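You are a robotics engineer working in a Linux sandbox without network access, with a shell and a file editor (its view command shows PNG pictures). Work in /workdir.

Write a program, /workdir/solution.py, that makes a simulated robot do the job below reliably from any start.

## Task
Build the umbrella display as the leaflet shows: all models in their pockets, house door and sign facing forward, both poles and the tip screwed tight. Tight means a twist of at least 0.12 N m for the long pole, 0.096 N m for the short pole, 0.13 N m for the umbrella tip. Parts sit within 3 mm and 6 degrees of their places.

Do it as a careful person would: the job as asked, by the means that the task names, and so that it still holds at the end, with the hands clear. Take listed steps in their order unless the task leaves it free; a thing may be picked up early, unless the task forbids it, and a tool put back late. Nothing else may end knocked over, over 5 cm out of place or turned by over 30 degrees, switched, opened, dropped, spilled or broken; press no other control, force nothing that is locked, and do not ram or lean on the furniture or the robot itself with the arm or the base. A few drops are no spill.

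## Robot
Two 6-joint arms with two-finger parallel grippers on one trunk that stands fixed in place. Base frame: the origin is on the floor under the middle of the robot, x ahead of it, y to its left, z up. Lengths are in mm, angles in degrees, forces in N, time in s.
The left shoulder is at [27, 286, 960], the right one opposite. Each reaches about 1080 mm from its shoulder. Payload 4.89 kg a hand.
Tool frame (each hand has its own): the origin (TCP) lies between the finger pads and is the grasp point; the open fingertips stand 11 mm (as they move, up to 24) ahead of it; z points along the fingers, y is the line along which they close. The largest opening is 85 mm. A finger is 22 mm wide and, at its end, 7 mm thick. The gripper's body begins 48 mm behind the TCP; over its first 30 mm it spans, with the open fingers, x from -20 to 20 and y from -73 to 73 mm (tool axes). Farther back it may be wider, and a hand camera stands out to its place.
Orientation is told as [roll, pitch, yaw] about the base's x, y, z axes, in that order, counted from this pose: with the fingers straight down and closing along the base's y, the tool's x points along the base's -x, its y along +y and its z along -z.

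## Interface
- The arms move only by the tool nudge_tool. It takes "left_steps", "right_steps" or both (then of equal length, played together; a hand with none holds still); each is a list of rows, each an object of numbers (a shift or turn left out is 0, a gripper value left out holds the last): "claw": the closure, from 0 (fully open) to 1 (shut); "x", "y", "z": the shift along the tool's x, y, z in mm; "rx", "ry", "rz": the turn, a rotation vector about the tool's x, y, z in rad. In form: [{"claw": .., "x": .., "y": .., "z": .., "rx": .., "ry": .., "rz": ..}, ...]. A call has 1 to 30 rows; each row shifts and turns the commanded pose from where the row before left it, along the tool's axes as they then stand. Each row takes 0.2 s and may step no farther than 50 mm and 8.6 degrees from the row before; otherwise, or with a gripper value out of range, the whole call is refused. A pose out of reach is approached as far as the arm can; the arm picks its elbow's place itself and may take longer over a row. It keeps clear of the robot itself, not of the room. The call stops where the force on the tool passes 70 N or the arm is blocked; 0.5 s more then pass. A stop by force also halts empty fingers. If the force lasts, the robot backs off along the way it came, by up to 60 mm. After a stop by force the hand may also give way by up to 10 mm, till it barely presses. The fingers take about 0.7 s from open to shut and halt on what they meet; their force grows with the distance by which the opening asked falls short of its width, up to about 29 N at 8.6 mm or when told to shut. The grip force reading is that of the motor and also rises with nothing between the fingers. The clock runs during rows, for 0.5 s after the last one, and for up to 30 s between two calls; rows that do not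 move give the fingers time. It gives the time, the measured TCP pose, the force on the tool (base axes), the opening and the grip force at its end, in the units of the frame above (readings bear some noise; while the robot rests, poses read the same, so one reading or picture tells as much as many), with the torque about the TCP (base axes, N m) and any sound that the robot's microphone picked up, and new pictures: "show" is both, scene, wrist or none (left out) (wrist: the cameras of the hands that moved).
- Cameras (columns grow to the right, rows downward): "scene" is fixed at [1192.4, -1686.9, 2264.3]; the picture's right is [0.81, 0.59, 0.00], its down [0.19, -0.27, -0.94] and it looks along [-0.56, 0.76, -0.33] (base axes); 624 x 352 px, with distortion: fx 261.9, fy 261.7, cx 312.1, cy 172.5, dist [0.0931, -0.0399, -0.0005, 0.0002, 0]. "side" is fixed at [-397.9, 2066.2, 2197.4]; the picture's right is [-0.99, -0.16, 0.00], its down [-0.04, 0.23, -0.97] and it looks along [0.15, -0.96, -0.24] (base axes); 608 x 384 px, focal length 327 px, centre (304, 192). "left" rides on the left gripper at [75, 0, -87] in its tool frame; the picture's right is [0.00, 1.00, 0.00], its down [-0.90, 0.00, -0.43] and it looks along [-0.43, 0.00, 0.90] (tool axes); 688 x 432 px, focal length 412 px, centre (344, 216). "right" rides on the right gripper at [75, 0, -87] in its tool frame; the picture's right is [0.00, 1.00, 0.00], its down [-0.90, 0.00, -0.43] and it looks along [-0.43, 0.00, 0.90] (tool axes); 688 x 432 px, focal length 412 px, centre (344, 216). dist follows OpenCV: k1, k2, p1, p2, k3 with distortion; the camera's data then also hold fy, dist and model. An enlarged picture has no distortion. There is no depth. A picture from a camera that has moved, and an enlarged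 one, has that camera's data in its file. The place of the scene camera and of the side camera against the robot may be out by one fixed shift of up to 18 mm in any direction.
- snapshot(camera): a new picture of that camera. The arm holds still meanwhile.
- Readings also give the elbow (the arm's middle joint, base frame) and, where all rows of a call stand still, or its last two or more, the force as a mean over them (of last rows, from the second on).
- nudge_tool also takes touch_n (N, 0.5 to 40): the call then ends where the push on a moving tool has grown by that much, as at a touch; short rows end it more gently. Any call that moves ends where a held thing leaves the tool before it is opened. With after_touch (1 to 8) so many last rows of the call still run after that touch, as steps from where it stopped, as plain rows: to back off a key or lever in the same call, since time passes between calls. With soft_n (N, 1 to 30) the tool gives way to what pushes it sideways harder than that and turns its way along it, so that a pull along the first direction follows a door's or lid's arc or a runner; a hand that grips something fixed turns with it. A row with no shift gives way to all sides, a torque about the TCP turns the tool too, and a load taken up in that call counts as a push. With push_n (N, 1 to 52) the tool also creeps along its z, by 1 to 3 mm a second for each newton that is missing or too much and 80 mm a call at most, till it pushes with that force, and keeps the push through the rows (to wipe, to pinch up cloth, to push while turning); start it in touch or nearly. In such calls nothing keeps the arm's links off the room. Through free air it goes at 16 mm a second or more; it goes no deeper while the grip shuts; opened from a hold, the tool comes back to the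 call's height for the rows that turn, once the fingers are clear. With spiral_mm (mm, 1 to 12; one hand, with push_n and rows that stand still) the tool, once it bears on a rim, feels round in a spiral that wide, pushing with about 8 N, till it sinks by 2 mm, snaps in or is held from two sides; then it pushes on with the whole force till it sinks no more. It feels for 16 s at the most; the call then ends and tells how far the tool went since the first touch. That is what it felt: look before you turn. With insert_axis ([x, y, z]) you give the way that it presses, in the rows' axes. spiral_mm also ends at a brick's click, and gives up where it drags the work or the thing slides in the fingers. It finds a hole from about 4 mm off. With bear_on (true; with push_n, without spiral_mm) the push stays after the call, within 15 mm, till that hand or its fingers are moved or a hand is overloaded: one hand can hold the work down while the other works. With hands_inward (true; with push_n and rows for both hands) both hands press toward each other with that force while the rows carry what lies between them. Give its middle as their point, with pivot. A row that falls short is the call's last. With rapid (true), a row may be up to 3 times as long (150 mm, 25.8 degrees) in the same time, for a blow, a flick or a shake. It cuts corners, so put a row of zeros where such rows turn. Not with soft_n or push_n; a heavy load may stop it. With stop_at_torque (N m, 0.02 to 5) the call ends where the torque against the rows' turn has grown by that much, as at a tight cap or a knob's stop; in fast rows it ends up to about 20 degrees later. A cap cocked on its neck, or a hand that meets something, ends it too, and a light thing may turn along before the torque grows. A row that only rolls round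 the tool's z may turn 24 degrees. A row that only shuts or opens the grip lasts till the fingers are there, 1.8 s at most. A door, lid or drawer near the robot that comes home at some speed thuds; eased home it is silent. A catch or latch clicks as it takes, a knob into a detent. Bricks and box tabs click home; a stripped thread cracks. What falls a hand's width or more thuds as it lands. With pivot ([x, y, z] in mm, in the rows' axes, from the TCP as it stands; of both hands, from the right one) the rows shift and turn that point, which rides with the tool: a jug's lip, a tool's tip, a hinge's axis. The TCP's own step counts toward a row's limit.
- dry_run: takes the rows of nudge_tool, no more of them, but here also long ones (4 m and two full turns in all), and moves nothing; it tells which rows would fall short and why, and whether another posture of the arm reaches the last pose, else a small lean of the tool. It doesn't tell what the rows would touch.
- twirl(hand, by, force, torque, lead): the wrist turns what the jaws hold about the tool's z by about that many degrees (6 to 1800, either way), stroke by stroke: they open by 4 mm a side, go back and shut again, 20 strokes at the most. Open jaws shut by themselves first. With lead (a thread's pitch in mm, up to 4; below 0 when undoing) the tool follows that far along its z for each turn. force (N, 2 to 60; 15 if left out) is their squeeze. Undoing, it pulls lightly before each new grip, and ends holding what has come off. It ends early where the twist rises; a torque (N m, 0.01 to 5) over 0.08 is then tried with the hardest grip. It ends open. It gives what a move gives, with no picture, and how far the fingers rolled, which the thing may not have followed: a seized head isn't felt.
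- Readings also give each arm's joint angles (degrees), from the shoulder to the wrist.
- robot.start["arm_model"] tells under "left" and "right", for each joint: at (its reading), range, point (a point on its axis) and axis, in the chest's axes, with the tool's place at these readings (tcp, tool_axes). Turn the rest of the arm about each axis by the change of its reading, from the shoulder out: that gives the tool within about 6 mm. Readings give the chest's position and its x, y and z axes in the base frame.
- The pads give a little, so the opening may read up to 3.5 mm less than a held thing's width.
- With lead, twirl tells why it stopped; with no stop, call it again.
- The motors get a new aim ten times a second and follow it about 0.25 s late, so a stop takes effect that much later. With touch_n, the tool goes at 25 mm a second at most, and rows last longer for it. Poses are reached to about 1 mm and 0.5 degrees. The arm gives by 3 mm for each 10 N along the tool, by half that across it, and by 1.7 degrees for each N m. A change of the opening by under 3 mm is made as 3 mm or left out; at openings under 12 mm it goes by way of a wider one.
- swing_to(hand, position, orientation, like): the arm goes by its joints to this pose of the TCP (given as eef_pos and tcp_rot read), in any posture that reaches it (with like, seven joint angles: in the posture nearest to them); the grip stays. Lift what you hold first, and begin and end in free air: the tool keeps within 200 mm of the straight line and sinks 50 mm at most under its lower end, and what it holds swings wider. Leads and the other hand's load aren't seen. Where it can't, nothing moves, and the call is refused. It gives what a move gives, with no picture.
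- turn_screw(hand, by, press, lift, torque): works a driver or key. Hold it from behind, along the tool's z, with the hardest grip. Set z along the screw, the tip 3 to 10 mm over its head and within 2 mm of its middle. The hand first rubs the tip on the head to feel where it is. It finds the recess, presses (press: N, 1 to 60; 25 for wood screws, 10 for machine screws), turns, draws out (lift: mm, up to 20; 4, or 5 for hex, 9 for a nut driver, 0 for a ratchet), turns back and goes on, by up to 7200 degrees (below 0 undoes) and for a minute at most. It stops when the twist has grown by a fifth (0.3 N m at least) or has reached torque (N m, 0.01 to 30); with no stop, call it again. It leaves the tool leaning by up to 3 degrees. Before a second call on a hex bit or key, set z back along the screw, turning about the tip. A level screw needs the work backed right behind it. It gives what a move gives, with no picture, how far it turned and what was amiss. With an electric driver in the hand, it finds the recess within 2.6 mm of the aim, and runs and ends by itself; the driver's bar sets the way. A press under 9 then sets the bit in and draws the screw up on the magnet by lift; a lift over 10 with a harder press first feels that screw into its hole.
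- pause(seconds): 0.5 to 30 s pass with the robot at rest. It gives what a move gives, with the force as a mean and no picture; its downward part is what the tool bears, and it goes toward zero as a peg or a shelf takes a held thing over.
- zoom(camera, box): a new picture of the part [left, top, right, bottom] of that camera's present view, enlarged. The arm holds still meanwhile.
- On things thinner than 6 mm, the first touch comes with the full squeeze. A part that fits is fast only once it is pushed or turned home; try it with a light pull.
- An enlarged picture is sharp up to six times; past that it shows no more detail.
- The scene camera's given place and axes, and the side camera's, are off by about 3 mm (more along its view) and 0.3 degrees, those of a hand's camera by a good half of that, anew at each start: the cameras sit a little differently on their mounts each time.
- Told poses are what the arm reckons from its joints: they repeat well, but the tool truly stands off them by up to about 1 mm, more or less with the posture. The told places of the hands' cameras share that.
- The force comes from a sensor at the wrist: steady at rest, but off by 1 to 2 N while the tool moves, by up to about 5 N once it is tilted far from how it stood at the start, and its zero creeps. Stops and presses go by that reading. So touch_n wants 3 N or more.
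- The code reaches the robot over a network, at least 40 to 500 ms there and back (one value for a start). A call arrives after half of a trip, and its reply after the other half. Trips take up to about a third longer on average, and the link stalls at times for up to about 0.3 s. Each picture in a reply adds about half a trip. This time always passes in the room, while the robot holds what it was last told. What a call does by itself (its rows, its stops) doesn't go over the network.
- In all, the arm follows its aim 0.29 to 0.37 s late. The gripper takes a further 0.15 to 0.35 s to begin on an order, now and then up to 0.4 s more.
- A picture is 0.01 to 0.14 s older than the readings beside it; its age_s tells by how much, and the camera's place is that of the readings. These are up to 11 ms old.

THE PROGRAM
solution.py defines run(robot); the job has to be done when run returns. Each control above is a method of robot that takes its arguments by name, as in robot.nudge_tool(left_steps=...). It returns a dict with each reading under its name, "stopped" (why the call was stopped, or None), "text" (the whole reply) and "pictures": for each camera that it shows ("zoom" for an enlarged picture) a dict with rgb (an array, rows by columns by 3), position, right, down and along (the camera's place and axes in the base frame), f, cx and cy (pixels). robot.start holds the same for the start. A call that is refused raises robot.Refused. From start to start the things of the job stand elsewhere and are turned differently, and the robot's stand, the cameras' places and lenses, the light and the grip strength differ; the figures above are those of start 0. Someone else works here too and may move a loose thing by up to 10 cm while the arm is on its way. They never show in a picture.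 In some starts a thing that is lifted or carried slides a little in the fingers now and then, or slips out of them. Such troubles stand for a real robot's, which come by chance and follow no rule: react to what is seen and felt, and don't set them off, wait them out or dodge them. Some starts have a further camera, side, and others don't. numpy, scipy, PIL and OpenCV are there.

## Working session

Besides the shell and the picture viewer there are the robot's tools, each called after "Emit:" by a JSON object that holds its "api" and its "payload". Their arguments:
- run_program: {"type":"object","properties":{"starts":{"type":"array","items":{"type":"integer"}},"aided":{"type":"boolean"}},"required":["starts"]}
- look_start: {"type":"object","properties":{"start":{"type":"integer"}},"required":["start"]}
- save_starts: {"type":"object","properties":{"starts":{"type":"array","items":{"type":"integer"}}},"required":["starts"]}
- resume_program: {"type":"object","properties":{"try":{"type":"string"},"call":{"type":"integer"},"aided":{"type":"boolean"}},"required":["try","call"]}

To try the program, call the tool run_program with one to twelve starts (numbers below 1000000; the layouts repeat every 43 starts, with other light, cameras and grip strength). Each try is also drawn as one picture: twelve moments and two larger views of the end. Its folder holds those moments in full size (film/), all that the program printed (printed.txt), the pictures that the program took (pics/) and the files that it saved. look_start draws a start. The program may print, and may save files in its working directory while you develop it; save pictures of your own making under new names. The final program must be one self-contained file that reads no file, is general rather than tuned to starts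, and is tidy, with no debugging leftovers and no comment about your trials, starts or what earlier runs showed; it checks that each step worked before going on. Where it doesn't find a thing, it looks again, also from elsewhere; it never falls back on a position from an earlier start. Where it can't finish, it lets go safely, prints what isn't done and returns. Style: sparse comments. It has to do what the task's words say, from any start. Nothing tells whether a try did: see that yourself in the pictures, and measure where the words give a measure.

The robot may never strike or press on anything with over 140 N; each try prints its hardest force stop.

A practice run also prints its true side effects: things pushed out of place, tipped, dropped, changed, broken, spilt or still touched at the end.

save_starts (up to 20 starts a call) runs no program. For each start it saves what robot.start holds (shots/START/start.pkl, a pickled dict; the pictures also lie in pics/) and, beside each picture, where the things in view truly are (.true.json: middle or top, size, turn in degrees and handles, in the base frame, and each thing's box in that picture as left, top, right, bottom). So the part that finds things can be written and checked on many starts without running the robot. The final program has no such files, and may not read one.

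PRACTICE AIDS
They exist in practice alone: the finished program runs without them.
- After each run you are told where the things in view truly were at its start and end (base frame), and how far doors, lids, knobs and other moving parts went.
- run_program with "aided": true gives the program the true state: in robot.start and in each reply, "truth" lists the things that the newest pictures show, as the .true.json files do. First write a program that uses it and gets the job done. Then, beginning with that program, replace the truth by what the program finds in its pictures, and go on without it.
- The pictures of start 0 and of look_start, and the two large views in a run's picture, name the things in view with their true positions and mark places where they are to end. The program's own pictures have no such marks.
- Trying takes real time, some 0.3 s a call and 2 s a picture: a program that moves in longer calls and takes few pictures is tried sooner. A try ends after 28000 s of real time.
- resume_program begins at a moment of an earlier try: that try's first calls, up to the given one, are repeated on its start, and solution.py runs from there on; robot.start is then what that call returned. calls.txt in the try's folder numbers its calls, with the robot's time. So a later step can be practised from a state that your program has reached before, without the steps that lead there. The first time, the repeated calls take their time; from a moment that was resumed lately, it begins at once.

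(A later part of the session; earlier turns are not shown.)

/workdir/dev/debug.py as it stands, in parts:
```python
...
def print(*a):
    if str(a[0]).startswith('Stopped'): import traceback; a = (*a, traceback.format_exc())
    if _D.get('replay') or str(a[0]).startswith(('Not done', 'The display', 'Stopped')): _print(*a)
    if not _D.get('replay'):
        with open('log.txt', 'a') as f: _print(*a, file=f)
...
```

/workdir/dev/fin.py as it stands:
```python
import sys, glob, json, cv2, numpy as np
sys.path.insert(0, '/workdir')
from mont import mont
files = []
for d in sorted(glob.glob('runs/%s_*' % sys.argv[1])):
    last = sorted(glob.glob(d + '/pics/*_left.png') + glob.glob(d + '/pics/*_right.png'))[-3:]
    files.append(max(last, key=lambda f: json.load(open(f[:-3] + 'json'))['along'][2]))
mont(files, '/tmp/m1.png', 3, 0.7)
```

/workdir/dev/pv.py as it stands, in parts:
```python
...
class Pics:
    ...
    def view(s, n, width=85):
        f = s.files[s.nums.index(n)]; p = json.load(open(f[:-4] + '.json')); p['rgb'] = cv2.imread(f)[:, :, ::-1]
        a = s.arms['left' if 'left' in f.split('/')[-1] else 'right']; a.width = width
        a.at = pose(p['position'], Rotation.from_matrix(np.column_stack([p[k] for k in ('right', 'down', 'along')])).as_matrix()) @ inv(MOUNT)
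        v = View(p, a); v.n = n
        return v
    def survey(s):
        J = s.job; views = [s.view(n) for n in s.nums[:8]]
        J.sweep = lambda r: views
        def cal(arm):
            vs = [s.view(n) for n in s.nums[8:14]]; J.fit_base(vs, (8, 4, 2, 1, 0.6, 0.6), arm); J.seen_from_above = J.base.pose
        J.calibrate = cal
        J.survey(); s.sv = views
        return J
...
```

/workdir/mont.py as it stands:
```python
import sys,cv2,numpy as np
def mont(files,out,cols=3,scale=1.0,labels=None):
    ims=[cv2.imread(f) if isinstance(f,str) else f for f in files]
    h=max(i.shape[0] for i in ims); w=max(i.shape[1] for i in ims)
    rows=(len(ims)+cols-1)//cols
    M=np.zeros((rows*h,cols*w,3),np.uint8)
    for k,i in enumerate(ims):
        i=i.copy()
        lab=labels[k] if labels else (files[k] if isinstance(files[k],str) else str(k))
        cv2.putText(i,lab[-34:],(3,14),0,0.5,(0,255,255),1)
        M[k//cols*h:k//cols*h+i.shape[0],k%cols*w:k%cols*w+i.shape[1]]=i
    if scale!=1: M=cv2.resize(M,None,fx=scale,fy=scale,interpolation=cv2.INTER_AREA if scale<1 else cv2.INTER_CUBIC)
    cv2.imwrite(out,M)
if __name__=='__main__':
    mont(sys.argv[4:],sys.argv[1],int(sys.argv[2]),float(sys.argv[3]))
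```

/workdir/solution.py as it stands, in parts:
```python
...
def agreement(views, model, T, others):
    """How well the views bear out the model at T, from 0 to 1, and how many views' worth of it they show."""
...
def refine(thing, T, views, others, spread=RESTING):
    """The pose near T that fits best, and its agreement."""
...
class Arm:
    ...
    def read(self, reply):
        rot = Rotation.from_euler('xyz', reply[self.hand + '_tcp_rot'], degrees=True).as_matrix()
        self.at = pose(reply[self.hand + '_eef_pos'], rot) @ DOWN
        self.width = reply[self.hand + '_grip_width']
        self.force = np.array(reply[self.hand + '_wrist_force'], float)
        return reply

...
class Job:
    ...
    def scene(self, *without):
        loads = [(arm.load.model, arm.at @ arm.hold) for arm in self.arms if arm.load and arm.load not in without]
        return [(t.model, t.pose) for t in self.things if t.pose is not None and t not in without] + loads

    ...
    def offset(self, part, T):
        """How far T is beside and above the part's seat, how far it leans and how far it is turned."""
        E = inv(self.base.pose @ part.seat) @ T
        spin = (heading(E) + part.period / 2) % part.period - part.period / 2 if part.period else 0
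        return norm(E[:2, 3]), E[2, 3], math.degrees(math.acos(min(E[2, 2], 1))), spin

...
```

Emit:
{"api": "run_program", "payload": {"starts": [344,345,346,347,348,349,350,351,352,353,354,355]}}

```text
start 344: the program ran to its end; ended at 1204 s after 408 calls; force stops 0; side effects: none; picture: runs/063_start344/film.png
truly, at the start (base frame, mm): display house middle [889.0, -81.0, 763.0], turned -31.0 degrees; display boat middle [614.0, -132.0, 755.0], turned -130.0 degrees; display car middle [618.0, 133.0, 755.0], turned 160.0 degrees; display sign middle [587.0, 315.0, 760.0], turned -137.0 degrees; foot ring middle [638.0, -65.0, 745.0], turned -6.0 degrees; umbrella canopy middle [798.0, 382.0, 768.0], turned -161.0 degrees; long pole middle [763.0, -153.0, 789.0], turned -106.0 degrees; short pole middle [777.0, -103.0, 788.0], turned -106.0 degrees; umbrella tip middle [787.0, -215.0, 755.0], turned 27.0 degrees; display base middle [770.0, 105.0, 759.0], turned -90.0 degrees; memory stick middle [725.0, 525.0, 773.0], turned -90.0 degrees; antenna middle [795.0, 525.0, 778.0], turned -90.0 degrees; plug-in holder middle [760.0, 558.0, 750.0], turned -90.0 degrees; driving monitor middle [760.0, 580.0, 768.0], turned -90.0 degrees; pole board middle [777.0, -103.0, 753.0], turned -106.0 degrees; driving monitor middle [825.0, 580.0, 768.0], turned -90.0 degrees
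truly, at the end (base frame, mm): display house middle [802.0, 160.0, 777.0], turned -90.0 degrees; display boat middle [804.0, 54.0, 769.0], turned -90.0 degrees; display car middle [745.0, 105.0, 769.0], turned -90.0 degrees; display sign middle [701.0, 105.0, 774.0], turned -90.0 degrees; umbrella canopy middle [790.0, 105.0, 880.0], turned 92.0 degrees; umbrella tip middle [790.0, 105.0, 923.0], turned 34.0 degrees
canopy: the canopy has moved
The display is built.

start 345: the program ran to its end; ended at 1309 s after 468 calls; force stops 0; side effects: none; picture: runs/063_start345/film.png
truly, at the start (base frame, mm): display house middle [609.0, 105.0, 763.0], turned 81.0 degrees; display boat middle [590.0, -33.0, 755.0], turned -162.0 degrees; display car middle [686.0, -97.0, 755.0], turned 104.0 degrees; display sign middle [581.0, 419.0, 760.0], turned 118.0 degrees; foot ring middle [607.0, 196.0, 745.0], turned -34.0 degrees; umbrella canopy middle [776.0, 376.0, 768.0], turned -97.0 degrees; long pole middle [865.0, -107.0, 789.0], turned -92.0 degrees; short pole middle [867.0, -55.0, 788.0], turned -92.0 degrees; umbrella tip middle [710.0, 27.0, 749.0], turned 19.0 degrees; display base middle [770.0, 155.0, 759.0], turned -90.0 degrees; pole board middle [867.0, -55.0, 753.0], turned -92.0 degrees; memory stick middle [725.0, 575.0, 773.0], turned -90.0 degrees; antenna middle [795.0, 575.0, 778.0], turned -90.0 degrees
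truly, at the end (base frame, mm): display house middle [802.0, 209.0, 777.0], turned -90.0 degrees; display boat middle [804.0, 104.0, 769.0], turned -90.0 degrees; display car middle [744.0, 155.0, 769.0], turned -90.0 degrees; display sign middle [701.0, 155.0, 774.0], turned -90.0 degrees; foot ring middle [790.0, 155.0, 765.0], turned -74.0 degrees; umbrella canopy middle [790.0, 155.0, 879.0], turned -89.0 degrees; long pole middle [790.0, 155.0, 809.0], turned -54.0 degrees; umbrella tip middle [790.0, 155.0, 923.0], turned 136.0 degrees
The display is built.

start 346: the program ran to its end; ended at 1142 s after 411 calls; force stops 0; side effects: none; picture: runs/063_start346/film.png
truly, at the start (base frame, mm): display house middle [439.0, -112.0, 763.0], turned -123.0 degrees; display boat middle [455.0, -220.0, 755.0], turned -19.0 degrees; display car middle [609.0, 102.0, 755.0], turned -124.0 degrees; display sign middle [667.0, 168.0, 760.0], turned 114.0 degrees; foot ring middle [780.0, 277.0, 745.0], turned 155.0 degrees; umbrella canopy middle [890.0, 93.0, 768.0], turned -123.0 degrees; long pole middle [595.0, -306.0, 789.0], turned -119.0 degrees; short pole middle [621.0, -260.0, 788.0], turned -119.0 degrees; umbrella tip middle [545.0, -211.0, 749.0], turned 147.0 degrees; pole board middle [621.0, -260.0, 753.0], turned -119.0 degrees; display base middle [689.0, -46.0, 759.0], turned -135.0 degrees; leaflet middle [845.0, -300.0, 873.0], turned -139.0 degrees
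truly, at the end (base frame, mm): display house middle [751.0, -31.0, 777.0], turned -135.0 degrees; display boat middle [677.0, -107.0, 769.0], turned -135.0 degrees; display car middle [671.0, -28.0, 769.0], turned -135.0 degrees; display sign middle [640.0, 3.0, 774.0], turned -135.0 degrees; foot ring middle [704.0, -60.0, 765.0], turned 152.0 degrees; umbrella canopy middle [703.0, -60.0, 880.0], turned -134.0 degrees; umbrella tip middle [703.0, -60.0, 923.0], turned 135.0 degrees
The display is built.

start 347: the program ran to its end; ended at 1177 s after 424 calls; force stops 0; side effects: none; picture: runs/063_start347/film.png
truly, at the start (base frame, mm): display house middle [798.0, -251.0, 763.0], turned -93.0 degrees; display boat middle [508.0, -139.0, 755.0], turned -145.0 degrees; display car middle [467.0, -22.0, 755.0], turned -18.0 degrees; display sign middle [466.0, 159.0, 760.0], turned -93.0 degrees; foot ring middle [615.0, 204.0, 745.0], turned 172.0 degrees; umbrella canopy middle [620.0, 336.0, 768.0], turned 179.0 degrees; long pole middle [627.0, -199.0, 789.0], turned -102.0 degrees; short pole middle [638.0, -148.0, 788.0], turned -102.0 degrees; display base middle [620.0, 55.0, 759.0], turned -90.0 degrees; antenna middle [645.0, 475.0, 778.0], turned -90.0 degrees; pole board middle [638.0, -148.0, 753.0], turned -102.0 degrees; memory stick middle [575.0, 475.0, 773.0], turned -90.0 degrees; leaflet middle [878.0, 71.0, 873.0], turned -86.0 degrees; plug-in holder middle [610.0, 508.0, 750.0], turned -90.0 degrees; driving monitor middle [610.0, 530.0, 768.0], turned -90.0 degrees; driving monitor middle [675.0, 530.0, 768.0], turned -90.0 degrees
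truly, at the end (base frame, mm): display house middle [652.0, 109.0, 777.0], turned -90.0 degrees; display boat middle [654.0, 3.0, 769.0], turned -90.0 degrees; display car middle [594.0, 55.0, 769.0], turned -90.0 degrees; display sign middle [551.0, 55.0, 774.0], turned -90.0 degrees; foot ring middle [640.0, 55.0, 765.0], turned 132.0 degrees; umbrella canopy middle [640.0, 56.0, 880.0], turned 89.0 degrees; umbrella tip middle [640.0, 55.0, 923.0], turned 139.0 degrees; driving monitor middle [545.0, 530.0, 768.0], turned -90.0 degrees; driving monitor middle [610.0, 530.0, 768.0], turned -90.0 degrees; plug-in holder middle [610.0, 508.0, 750.0], turned -90.0 degrees; driving monitor middle [675.0, 530.0, 768.0], turned -90.0 degrees
The display is built.

start 348: the program ran to its end; ended at 1216 s after 429 calls; force stops 0; side effects: none; picture: runs/063_start348/film.png
truly, at the start (base frame, mm): display house middle [853.0, -20.0, 763.0], turned -100.0 degrees; display boat middle [662.0, -37.0, 755.0], turned -19.0 degrees; display car middle [577.0, -69.0, 755.0], turned 93.0 degrees; display sign middle [563.0, 248.0, 760.0], turned -118.0 degrees; foot ring middle [669.0, 424.0, 745.0], turned 114.0 degrees; umbrella canopy middle [794.0, 372.0, 768.0], turned 95.0 degrees; long pole middle [790.0, -112.0, 789.0], turned -90.0 degrees; short pole middle [790.0, -60.0, 788.0], turned -90.0 degrees; umbrella tip middle [889.0, -73.0, 755.0], turned 17.0 degrees; display base middle [720.0, 155.0, 759.0], turned -90.0 degrees; pole board middle [790.0, -60.0, 753.0], turned -90.0 degrees
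truly, at the end (base frame, mm): display house middle [752.0, 210.0, 777.0], turned -90.0 degrees; display boat middle [754.0, 104.0, 769.0], turned -90.0 degrees; display car middle [695.0, 155.0, 769.0], turned -90.0 degrees; display sign middle [651.0, 156.0, 774.0], turned -90.0 degrees; umbrella canopy middle [740.0, 156.0, 879.0], turned 92.0 degrees; umbrella tip middle [740.0, 156.0, 923.0], turned 1.0 degrees; driving monitor middle [645.0, 630.0, 768.0], turned -90.0 degrees
The display is built.

start 349: the program ran to its end; ended at 1363 s after 493 calls; force stops 0; side effects: none; picture: runs/063_start349/film.png
truly, at the start (base frame, mm): display house middle [590.0, 33.0, 763.0], turned -29.0 degrees; display boat middle [690.0, -74.0, 755.0], turned 129.0 degrees; display car middle [613.0, -65.0, 755.0], turned 72.0 degrees; display sign middle [678.0, 341.0, 760.0], turned 27.0 degrees; foot ring middle [627.0, 220.0, 745.0], turned 132.0 degrees; umbrella canopy middle [838.0, 337.0, 768.0], turned -177.0 degrees; long pole middle [894.0, -158.0, 789.0], turned -61.0 degrees; short pole middle [868.0, -113.0, 788.0], turned -61.0 degrees; umbrella tip middle [588.0, 114.0, 749.0], turned -152.0 degrees; memory stick middle [725.0, 525.0, 773.0], turned -90.0 degrees; pole board middle [868.0, -113.0, 753.0], turned -61.0 degrees; antenna middle [795.0, 525.0, 778.0], turned -90.0 degrees; driving monitor middle [695.0, 580.0, 768.0], turned -90.0 degrees; display base middle [770.0, 105.0, 759.0], turned -90.0 degrees; driving monitor middle [760.0, 580.0, 768.0], turned -90.0 degrees; plug-in holder middle [760.0, 558.0, 750.0], turned -90.0 degrees
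truly, at the end (base frame, mm): display house middle [802.0, 160.0, 777.0], turned -90.0 degrees; display boat middle [805.0, 54.0, 769.0], turned -90.0 degrees; display car middle [744.0, 105.0, 769.0], turned -89.0 degrees; display sign middle [701.0, 106.0, 774.0], turned -90.0 degrees; umbrella canopy middle [790.0, 105.0, 879.0], turned 92.0 degrees; umbrella tip middle [790.0, 105.0, 923.0], turned 156.0 degrees; driving monitor middle [695.0, 580.0, 768.0], turned -90.0 degrees
foot ring: stopped in row 4 (left hand): the held thing left the tool; the commanded pose is now the measured one
canopy: the canopy has moved
The display is built.

start 350: the program ran to its end; ended at 1263 s after 455 calls; force stops 0; side effects: none; picture: runs/063_start350/film.png
truly, at the start (base frame, mm): display house middle [614.0, 243.0, 763.0], turned 170.0 degrees; display boat middle [581.0, 119.0, 755.0], turned 15.0 degrees; display car middle [674.0, 29.0, 755.0], turned 130.0 degrees; display sign middle [647.0, 509.0, 760.0], turned 150.0 degrees; foot ring middle [669.0, 374.0, 745.0], turned 27.0 degrees; umbrella canopy middle [845.0, 447.0, 768.0], turned -84.0 degrees; long pole middle [821.0, -58.0, 789.0], turned -111.0 degrees; short pole middle [840.0, -10.0, 788.0], turned -111.0 degrees; umbrella tip middle [895.0, 231.0, 749.0], turned 121.0 degrees; pole board middle [840.0, -10.0, 753.0], turned -111.0 degrees; memory stick middle [725.0, 625.0, 773.0], turned -90.0 degrees; display base middle [770.0, 205.0, 759.0], turned -90.0 degrees; driving monitor middle [695.0, 680.0, 768.0], turned -90.0 degrees
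truly, at the end (base frame, mm): display house middle [803.0, 259.0, 777.0], turned -90.0 degrees; display car middle [745.0, 205.0, 769.0], turned -90.0 degrees; display sign middle [702.0, 205.0, 774.0], turned -90.0 degrees; umbrella canopy middle [791.0, 206.0, 880.0], turned -90.0 degrees; umbrella tip middle [791.0, 205.0, 923.0], turned 109.0 degrees; driving monitor middle [695.0, 680.0, 768.0], turned -90.0 degrees
tip: stopped in row 5 (left hand): the held thing left the tool; the commanded pose is now the measured one
The display is built.

start 351: the program ran to its end; ended at 1261 s after 434 calls; force stops 0; side effects: none; picture: runs/063_start351/film.png
truly, at the start (base frame, mm): display house middle [595.0, -4.0, 763.0], turned 41.0 degrees; display boat middle [605.0, -138.0, 755.0], turned -146.0 degrees; display car middle [728.0, -72.0, 755.0], turned 113.0 degrees; display sign middle [586.0, 127.0, 760.0], turned 105.0 degrees; foot ring middle [930.0, 186.0, 745.0], turned -43.0 degrees; umbrella canopy middle [771.0, 348.0, 768.0], turned -168.0 degrees; long pole middle [905.0, -174.0, 789.0], turned -60.0 degrees; umbrella tip middle [791.0, -135.0, 749.0], turned 167.0 degrees; memory stick middle [725.0, 525.0, 773.0], turned -90.0 degrees; display base middle [770.0, 105.0, 759.0], turned -90.0 degrees; antenna middle [795.0, 525.0, 778.0], turned -90.0 degrees; driving monitor middle [695.0, 580.0, 768.0], turned -90.0 degrees; plug-in holder middle [760.0, 558.0, 750.0], turned -90.0 degrees; driving monitor middle [760.0, 580.0, 768.0], turned -90.0 degrees; pole board middle [879.0, -129.0, 753.0], turned -60.0 degrees; driving monitor middle [825.0, 580.0, 768.0], turned -90.0 degrees
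truly, at the end (base frame, mm): display house middle [802.0, 159.0, 777.0], turned -90.0 degrees; display boat middle [804.0, 53.0, 769.0], turned -90.0 degrees; display car middle [745.0, 105.0, 769.0], turned -90.0 degrees; display sign middle [702.0, 105.0, 774.0], turned -90.0 degrees; umbrella canopy middle [790.0, 105.0, 879.0], turned 93.0 degrees; long pole middle [790.0, 105.0, 809.0], turned -124.0 degrees; umbrella tip middle [790.0, 105.0, 923.0], turned 152.0 degrees; driving monitor middle [695.0, 580.0, 768.0], turned -90.0 degrees
boat: the boat has moved
The display is built.

start 352: the program ran to its end; ended at 1546 s after 476 calls; force stops 0; side effects: none; picture: runs/063_start352/film.png
truly, at the start (base frame, mm): display house middle [717.0, -182.0, 763.0], turned 131.0 degrees; display boat middle [900.0, 71.0, 755.0], turned 17.0 degrees; display car middle [692.0, -74.0, 755.0], turned 171.0 degrees; display sign middle [647.0, 322.0, 760.0], turned -119.0 degrees; foot ring middle [587.0, 10.0, 745.0], turned 53.0 degrees; umbrella canopy middle [844.0, 367.0, 768.0], turned -89.0 degrees; long pole middle [841.0, -169.0, 789.0], turned -86.0 degrees; short pole middle [837.0, -117.0, 788.0], turned -86.0 degrees; umbrella tip middle [924.0, -97.0, 755.0], turned -136.0 degrees; display base middle [770.0, 105.0, 759.0], turned -90.0 degrees; memory stick middle [725.0, 525.0, 773.0], turned -90.0 degrees; antenna middle [795.0, 525.0, 778.0], turned -90.0 degrees; plug-in holder middle [760.0, 558.0, 750.0], turned -90.0 degrees; driving monitor middle [695.0, 580.0, 768.0], turned -90.0 degrees; driving monitor middle [760.0, 580.0, 768.0], turned -90.0 degrees; driving monitor middle [825.0, 580.0, 768.0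], turned -90.0 degrees
truly, at the end (base frame, mm): display house middle [802.0, 159.0, 777.0], turned -90.0 degrees; display boat middle [804.0, 53.0, 769.0], turned -90.0 degrees; display car middle [744.0, 105.0, 769.0], turned -90.0 degrees; display sign middle [701.0, 105.0, 774.0], turned -90.0 degrees; umbrella canopy middle [790.0, 105.0, 880.0], turned -91.0 degrees; umbrella tip middle [790.0, 105.0, 923.0], turned -139.0 degrees; driving monitor middle [695.0, 580.0, 768.0], turned -90.0 degrees
boat: the boat has moved
canopy: stopped in row 4 (left hand): the held thing left the tool; the commanded pose is now the measured one
canopy: stopped in row 5 (left hand): the held thing left the tool; the commanded pose is now the measured one
The display is built.

start 353: the program ran to its end; ended at 1382 s after 441 calls; force stops 0; side effects: none; picture: runs/063_start353/film.png
truly, at the start (base frame, mm): display house middle [479.0, 57.0, 763.0], turned 97.0 degrees; display boat middle [499.0, -72.0, 755.0], turned -124.0 degrees; display car middle [605.0, -8.0, 755.0], turned 9.0 degrees; display sign middle [460.0, 257.0, 760.0], turned 70.0 degrees; foot ring middle [506.0, 134.0, 745.0], turned -52.0 degrees; umbrella canopy middle [597.0, 386.0, 768.0], turned -1.0 degrees; long pole middle [773.0, -109.0, 789.0], turned -87.0 degrees; short pole middle [771.0, -57.0, 788.0], turned -87.0 degrees; display base middle [670.0, 155.0, 759.0], turned -90.0 degrees; pole board middle [771.0, -57.0, 753.0], turned -87.0 degrees; memory stick middle [625.0, 575.0, 773.0], turned -90.0 degrees; antenna middle [695.0, 575.0, 778.0], turned -90.0 degrees; driving monitor middle [595.0, 630.0, 768.0], turned -90.0 degrees
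truly, at the end (base frame, mm): display house middle [702.0, 209.0, 777.0], turned -90.0 degrees; display boat middle [704.0, 103.0, 769.0], turned -90.0 degrees; display car middle [644.0, 155.0, 769.0], turned -90.0 degrees; display sign middle [601.0, 155.0, 774.0], turned -90.0 degrees; umbrella canopy middle [691.0, 156.0, 880.0], turned -88.0 degrees; umbrella tip middle [690.0, 155.0, 923.0], turned -152.0 degrees; driving monitor middle [595.0, 630.0, 768.0], turned -90.0 degrees; driving monitor middle [660.0, 630.0, 768.0], turned -90.0 degrees; plug-in holder middle [660.0, 608.0, 750.0], turned -90.0 degrees
The display is built.

start 354: the program ran to its end; ended at 1312 s after 442 calls; force stops 0; side effects: none; picture: runs/063_start354/film.png
truly, at the start (base frame, mm): display house middle [721.0, -158.0, 763.0], turned 76.0 degrees; display boat middle [624.0, -161.0, 755.0], turned 28.0 degrees; display car middle [577.0, 19.0, 755.0], turned 44.0 degrees; display sign middle [742.0, 195.0, 760.0], turned 97.0 degrees; foot ring middle [530.0, 88.0, 745.0], turned -7.0 degrees; umbrella canopy middle [601.0, 278.0, 768.0], turned -118.0 degrees; long pole middle [822.0, -265.0, 789.0], turned -98.0 degrees; short pole middle [829.0, -214.0, 788.0], turned -98.0 degrees; umbrella tip middle [508.0, -138.0, 749.0], turned 92.0 degrees; display base middle [720.0, 5.0, 759.0], turned -90.0 degrees; pole board middle [829.0, -214.0, 753.0], turned -98.0 degrees
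truly, at the end (base frame, mm): display house middle [752.0, 58.0, 777.0], turned -90.0 degrees; display boat middle [754.0, -48.0, 769.0], turned -91.0 degrees; display car middle [694.0, 4.0, 769.0], turned -90.0 degrees; display sign middle [651.0, 5.0, 774.0], turned -90.0 degrees; foot ring middle [740.0, 5.0, 765.0], turned -48.0 degrees; umbrella canopy middle [741.0, 4.0, 879.0], turned 91.0 degrees; long pole middle [740.0, 4.0, 809.0], turned -95.0 degrees; umbrella tip middle [740.0, 4.0, 923.0], turned 150.0 degrees
The display is built.

start 355: the program ran to its end; ended at 1186 s after 442 calls; force stops 0; side effects: none; picture: runs/063_start355/film.png
truly, at the start (base frame, mm): display house middle [609.0, -113.0, 763.0], turned -60.0 degrees; display boat middle [596.0, 99.0, 755.0], turned 23.0 degrees; display car middle [632.0, -29.0, 755.0], turned -20.0 degrees; display sign middle [607.0, 332.0, 760.0], turned -71.0 degrees; foot ring middle [574.0, 203.0, 745.0], turned 71.0 degrees; umbrella canopy middle [805.0, 395.0, 768.0], turned 13.0 degrees; long pole middle [738.0, -97.0, 789.0], turned -106.0 degrees; short pole middle [752.0, -47.0, 788.0], turned -106.0 degrees; umbrella tip middle [673.0, -99.0, 749.0], turned 72.0 degrees; display base middle [770.0, 155.0, 759.0], turned -90.0 degrees; memory stick middle [725.0, 575.0, 773.0], turned -90.0 degrees; antenna middle [795.0, 575.0, 778.0], turned -90.0 degrees; driving monitor middle [695.0, 630.0, 768.0], turned -90.0 degrees; plug-in holder middle [760.0, 608.0, 750.0], turned -90.0 degrees; driving monitor middle [760.0, 630.0, 768.0], turned -90.0 degrees
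truly, at the end (base frame, mm): display house middle [801.0, 210.0, 777.0], turned -90.0 degrees; display car middle [744.0, 156.0, 769.0], turned -90.0 degrees; display sign middle [701.0, 155.0, 774.0], turned -90.0 degrees; umbrella canopy middle [790.0, 156.0, 880.0], turned -88.0 degrees; umbrella tip middle [790.0, 156.0, 923.0], turned 156.0 degrees; driving monitor middle [695.0, 630.0, 768.0], turned -90.0 degrees
canopy: the canopy has moved
The display is built.
```

```bash
cd /workdir && cat > dev/t_boat.py <<'EOF'
exec(open('/workdir/dev/pv.py').read())
for run in sys.argv[1:]:
    P = Pics(run); J = P.job
    P.survey()
    for m in J.models: m.pose = J.base.pose @ m.seat; m.fixed = True
    boat = J.models[1]; out = []
    for n in P.nums[-45:]:
        v = P.view(n)
        s, shown = agreement([v], boat.model, boat.pose, J.scene(boat))
        if shown > 0.8 and s > 0.25:
            sc, T = refine(boat, boat.pose, [v], J.scene(boat), (4, 4, 1.5, 2, 2, 6))
            out.append((n, round(sc, 2), np.array(J.offset(boat, T))))
    print(run, 'last picture', P.nums[-1]); [print('  ', *o) for o in out[-5:]]
EOF
python dev/t_boat.py 063_start350 063_start355; python dev/fin.py 063; cmp solution.py final_candidate_5.py && cmp solution.py runs/063_start355/solution.py && echo same
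```

```text
063_start350 last picture 504
   346 0.63 [ 1.16 -0.54  0.51  0.33]
   350 0.71 [ 1.19 -0.32  0.55  0.21]
   353 0.6 [ 0.75 -0.62  0.84 -0.41]
063_start355 last picture 489
   314 0.62 [0.61 0.41 1.34 0.78]
   317 0.61 [ 1.28 -0.64  0.48 -0.02]
   333 0.54 [ 1.08 -0.48  0.6   0.08]
   337 0.59 [ 1.15  0.12  0.17 -0.07]
   340 0.51 [ 1.66 -0.28  1.78 -1.38]
same
```

View /tmp/m1.png

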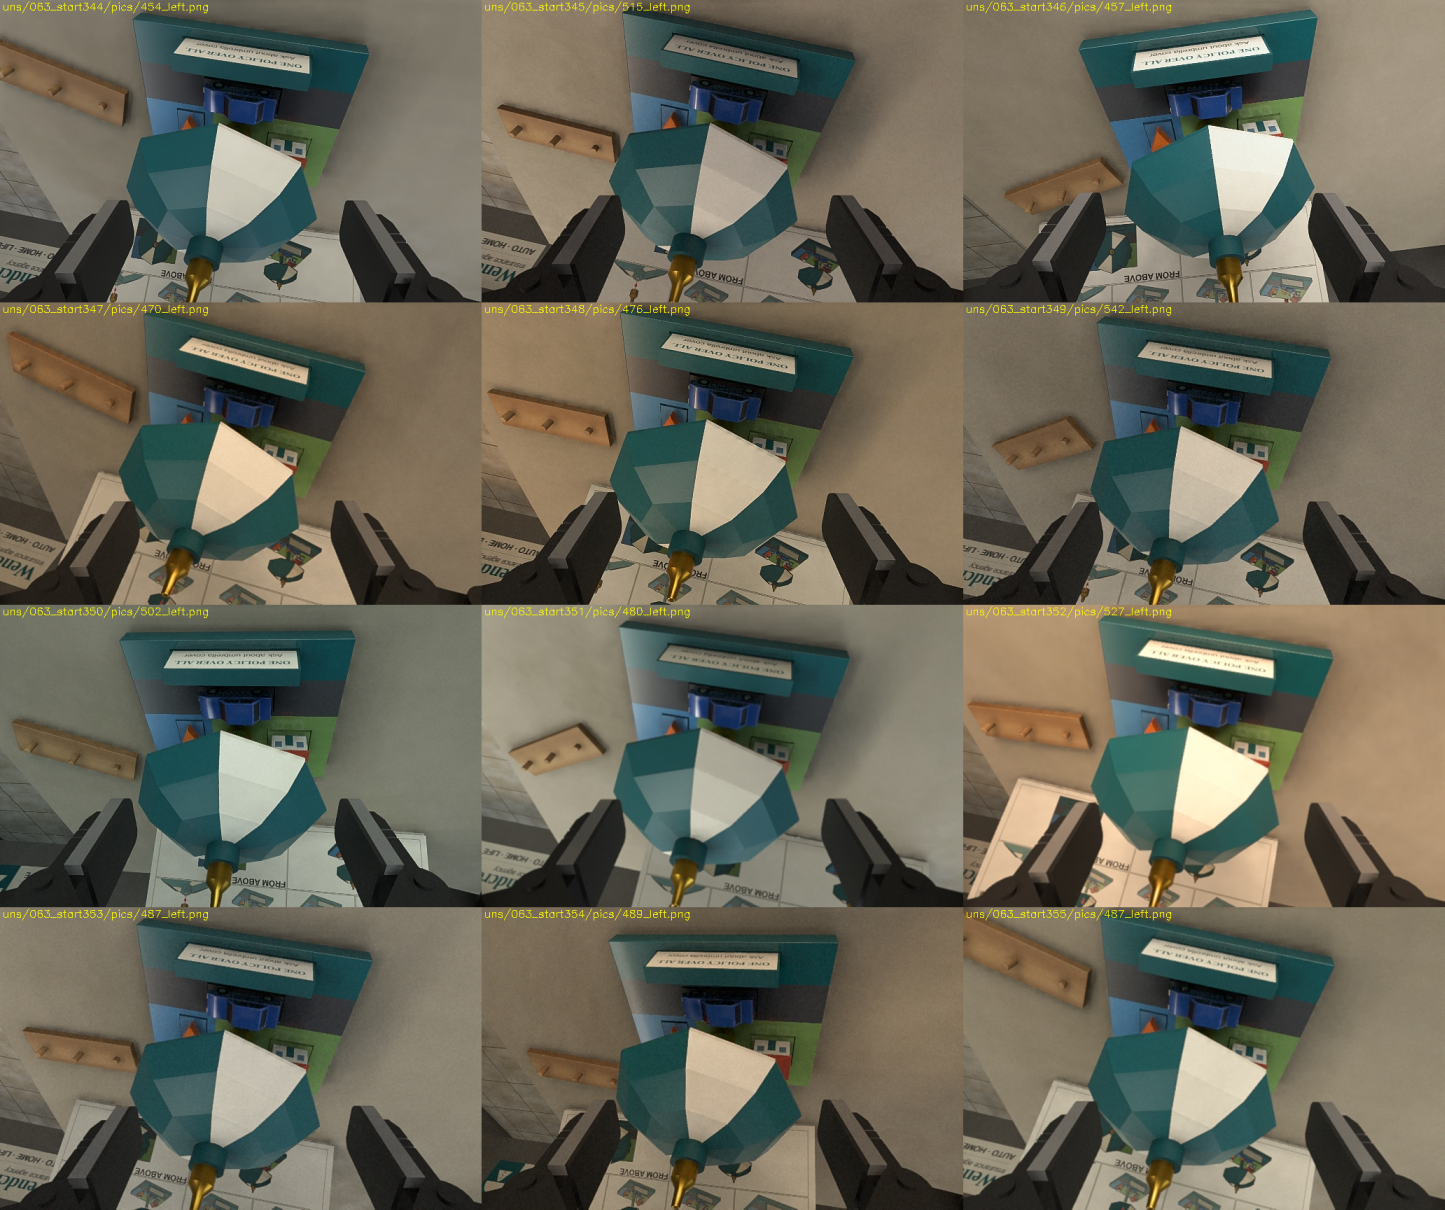

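```bash
cd /workdir && grep -nE "#" solution.py | cut -c1-140 | head -60; grep -niE "open\(|pickle|truth|debug|trial[^s]|start [0-9]|TODO" solution.py | head; python -m pyflakes solution.py 2>/dev/null | head
```

```text
30:# ---------------------------------------------------------------- poses
99:# ---------------------------------------------------------------- shapes
102:PAINTS = {  # ranges of hue, of saturation and of brightness against the table
222:# ---------------------------------------------------------------- the kit
224:Grip = namedtuple('Grip', 'axis point width depths cost', defaults=[0])  # axis None: round about z
244:        # A squat thing that is let go in one of these tilted poses drops upright.
247:        # Propped up by its neighbours, it may lie at any tilt.
360:# ---------------------------------------------------------------- pictures
363:SIDE = 2  # pixels from an edge to where the paints on its two sides are read
574:# ---------------------------------------------------------------- finding things
576:GOOD = 0.45  # agreement at which a thing counts as seen
759:# ---------------------------------------------------------------- free room
810:# ---------------------------------------------------------------- arms
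939:# ---------------------------------------------------------------- planning
942:CROWDING = {12: 0, 7: 0.2, 4: 0.8, 2: 2.5, 1: 5}  # cost of working with that much clearance
1111:# ---------------------------------------------------------------- the job
1114:TIGHT = 0.16  # N m, above what any of the threads needs
1116:NEIGHBOUR_TRAY = 70  # mm by which the next station's small things reach beyond it
1117:SHADE = 135  # mm round the stud in which the canopy keeps the hand from the table
1119:         (2.6, 0), (-2.6, 0), (0, 2.3), (0, -2.3), (4, 0), (-4, 0)]  # mm along and across the line of sight
1148:    # ---- moving
1179:    # ---- looking
1233:        if score is not None and score < 0.7:  # it may have settled on a neighbouring edge
1331:        if thing.key == WHITE:  # the table and the floor fit that paint too
1448:    # ---- handling
1563:        outlined = agreement(views, part.model, T, others)[0] > 0.35  # all there is to see against its own paint
```

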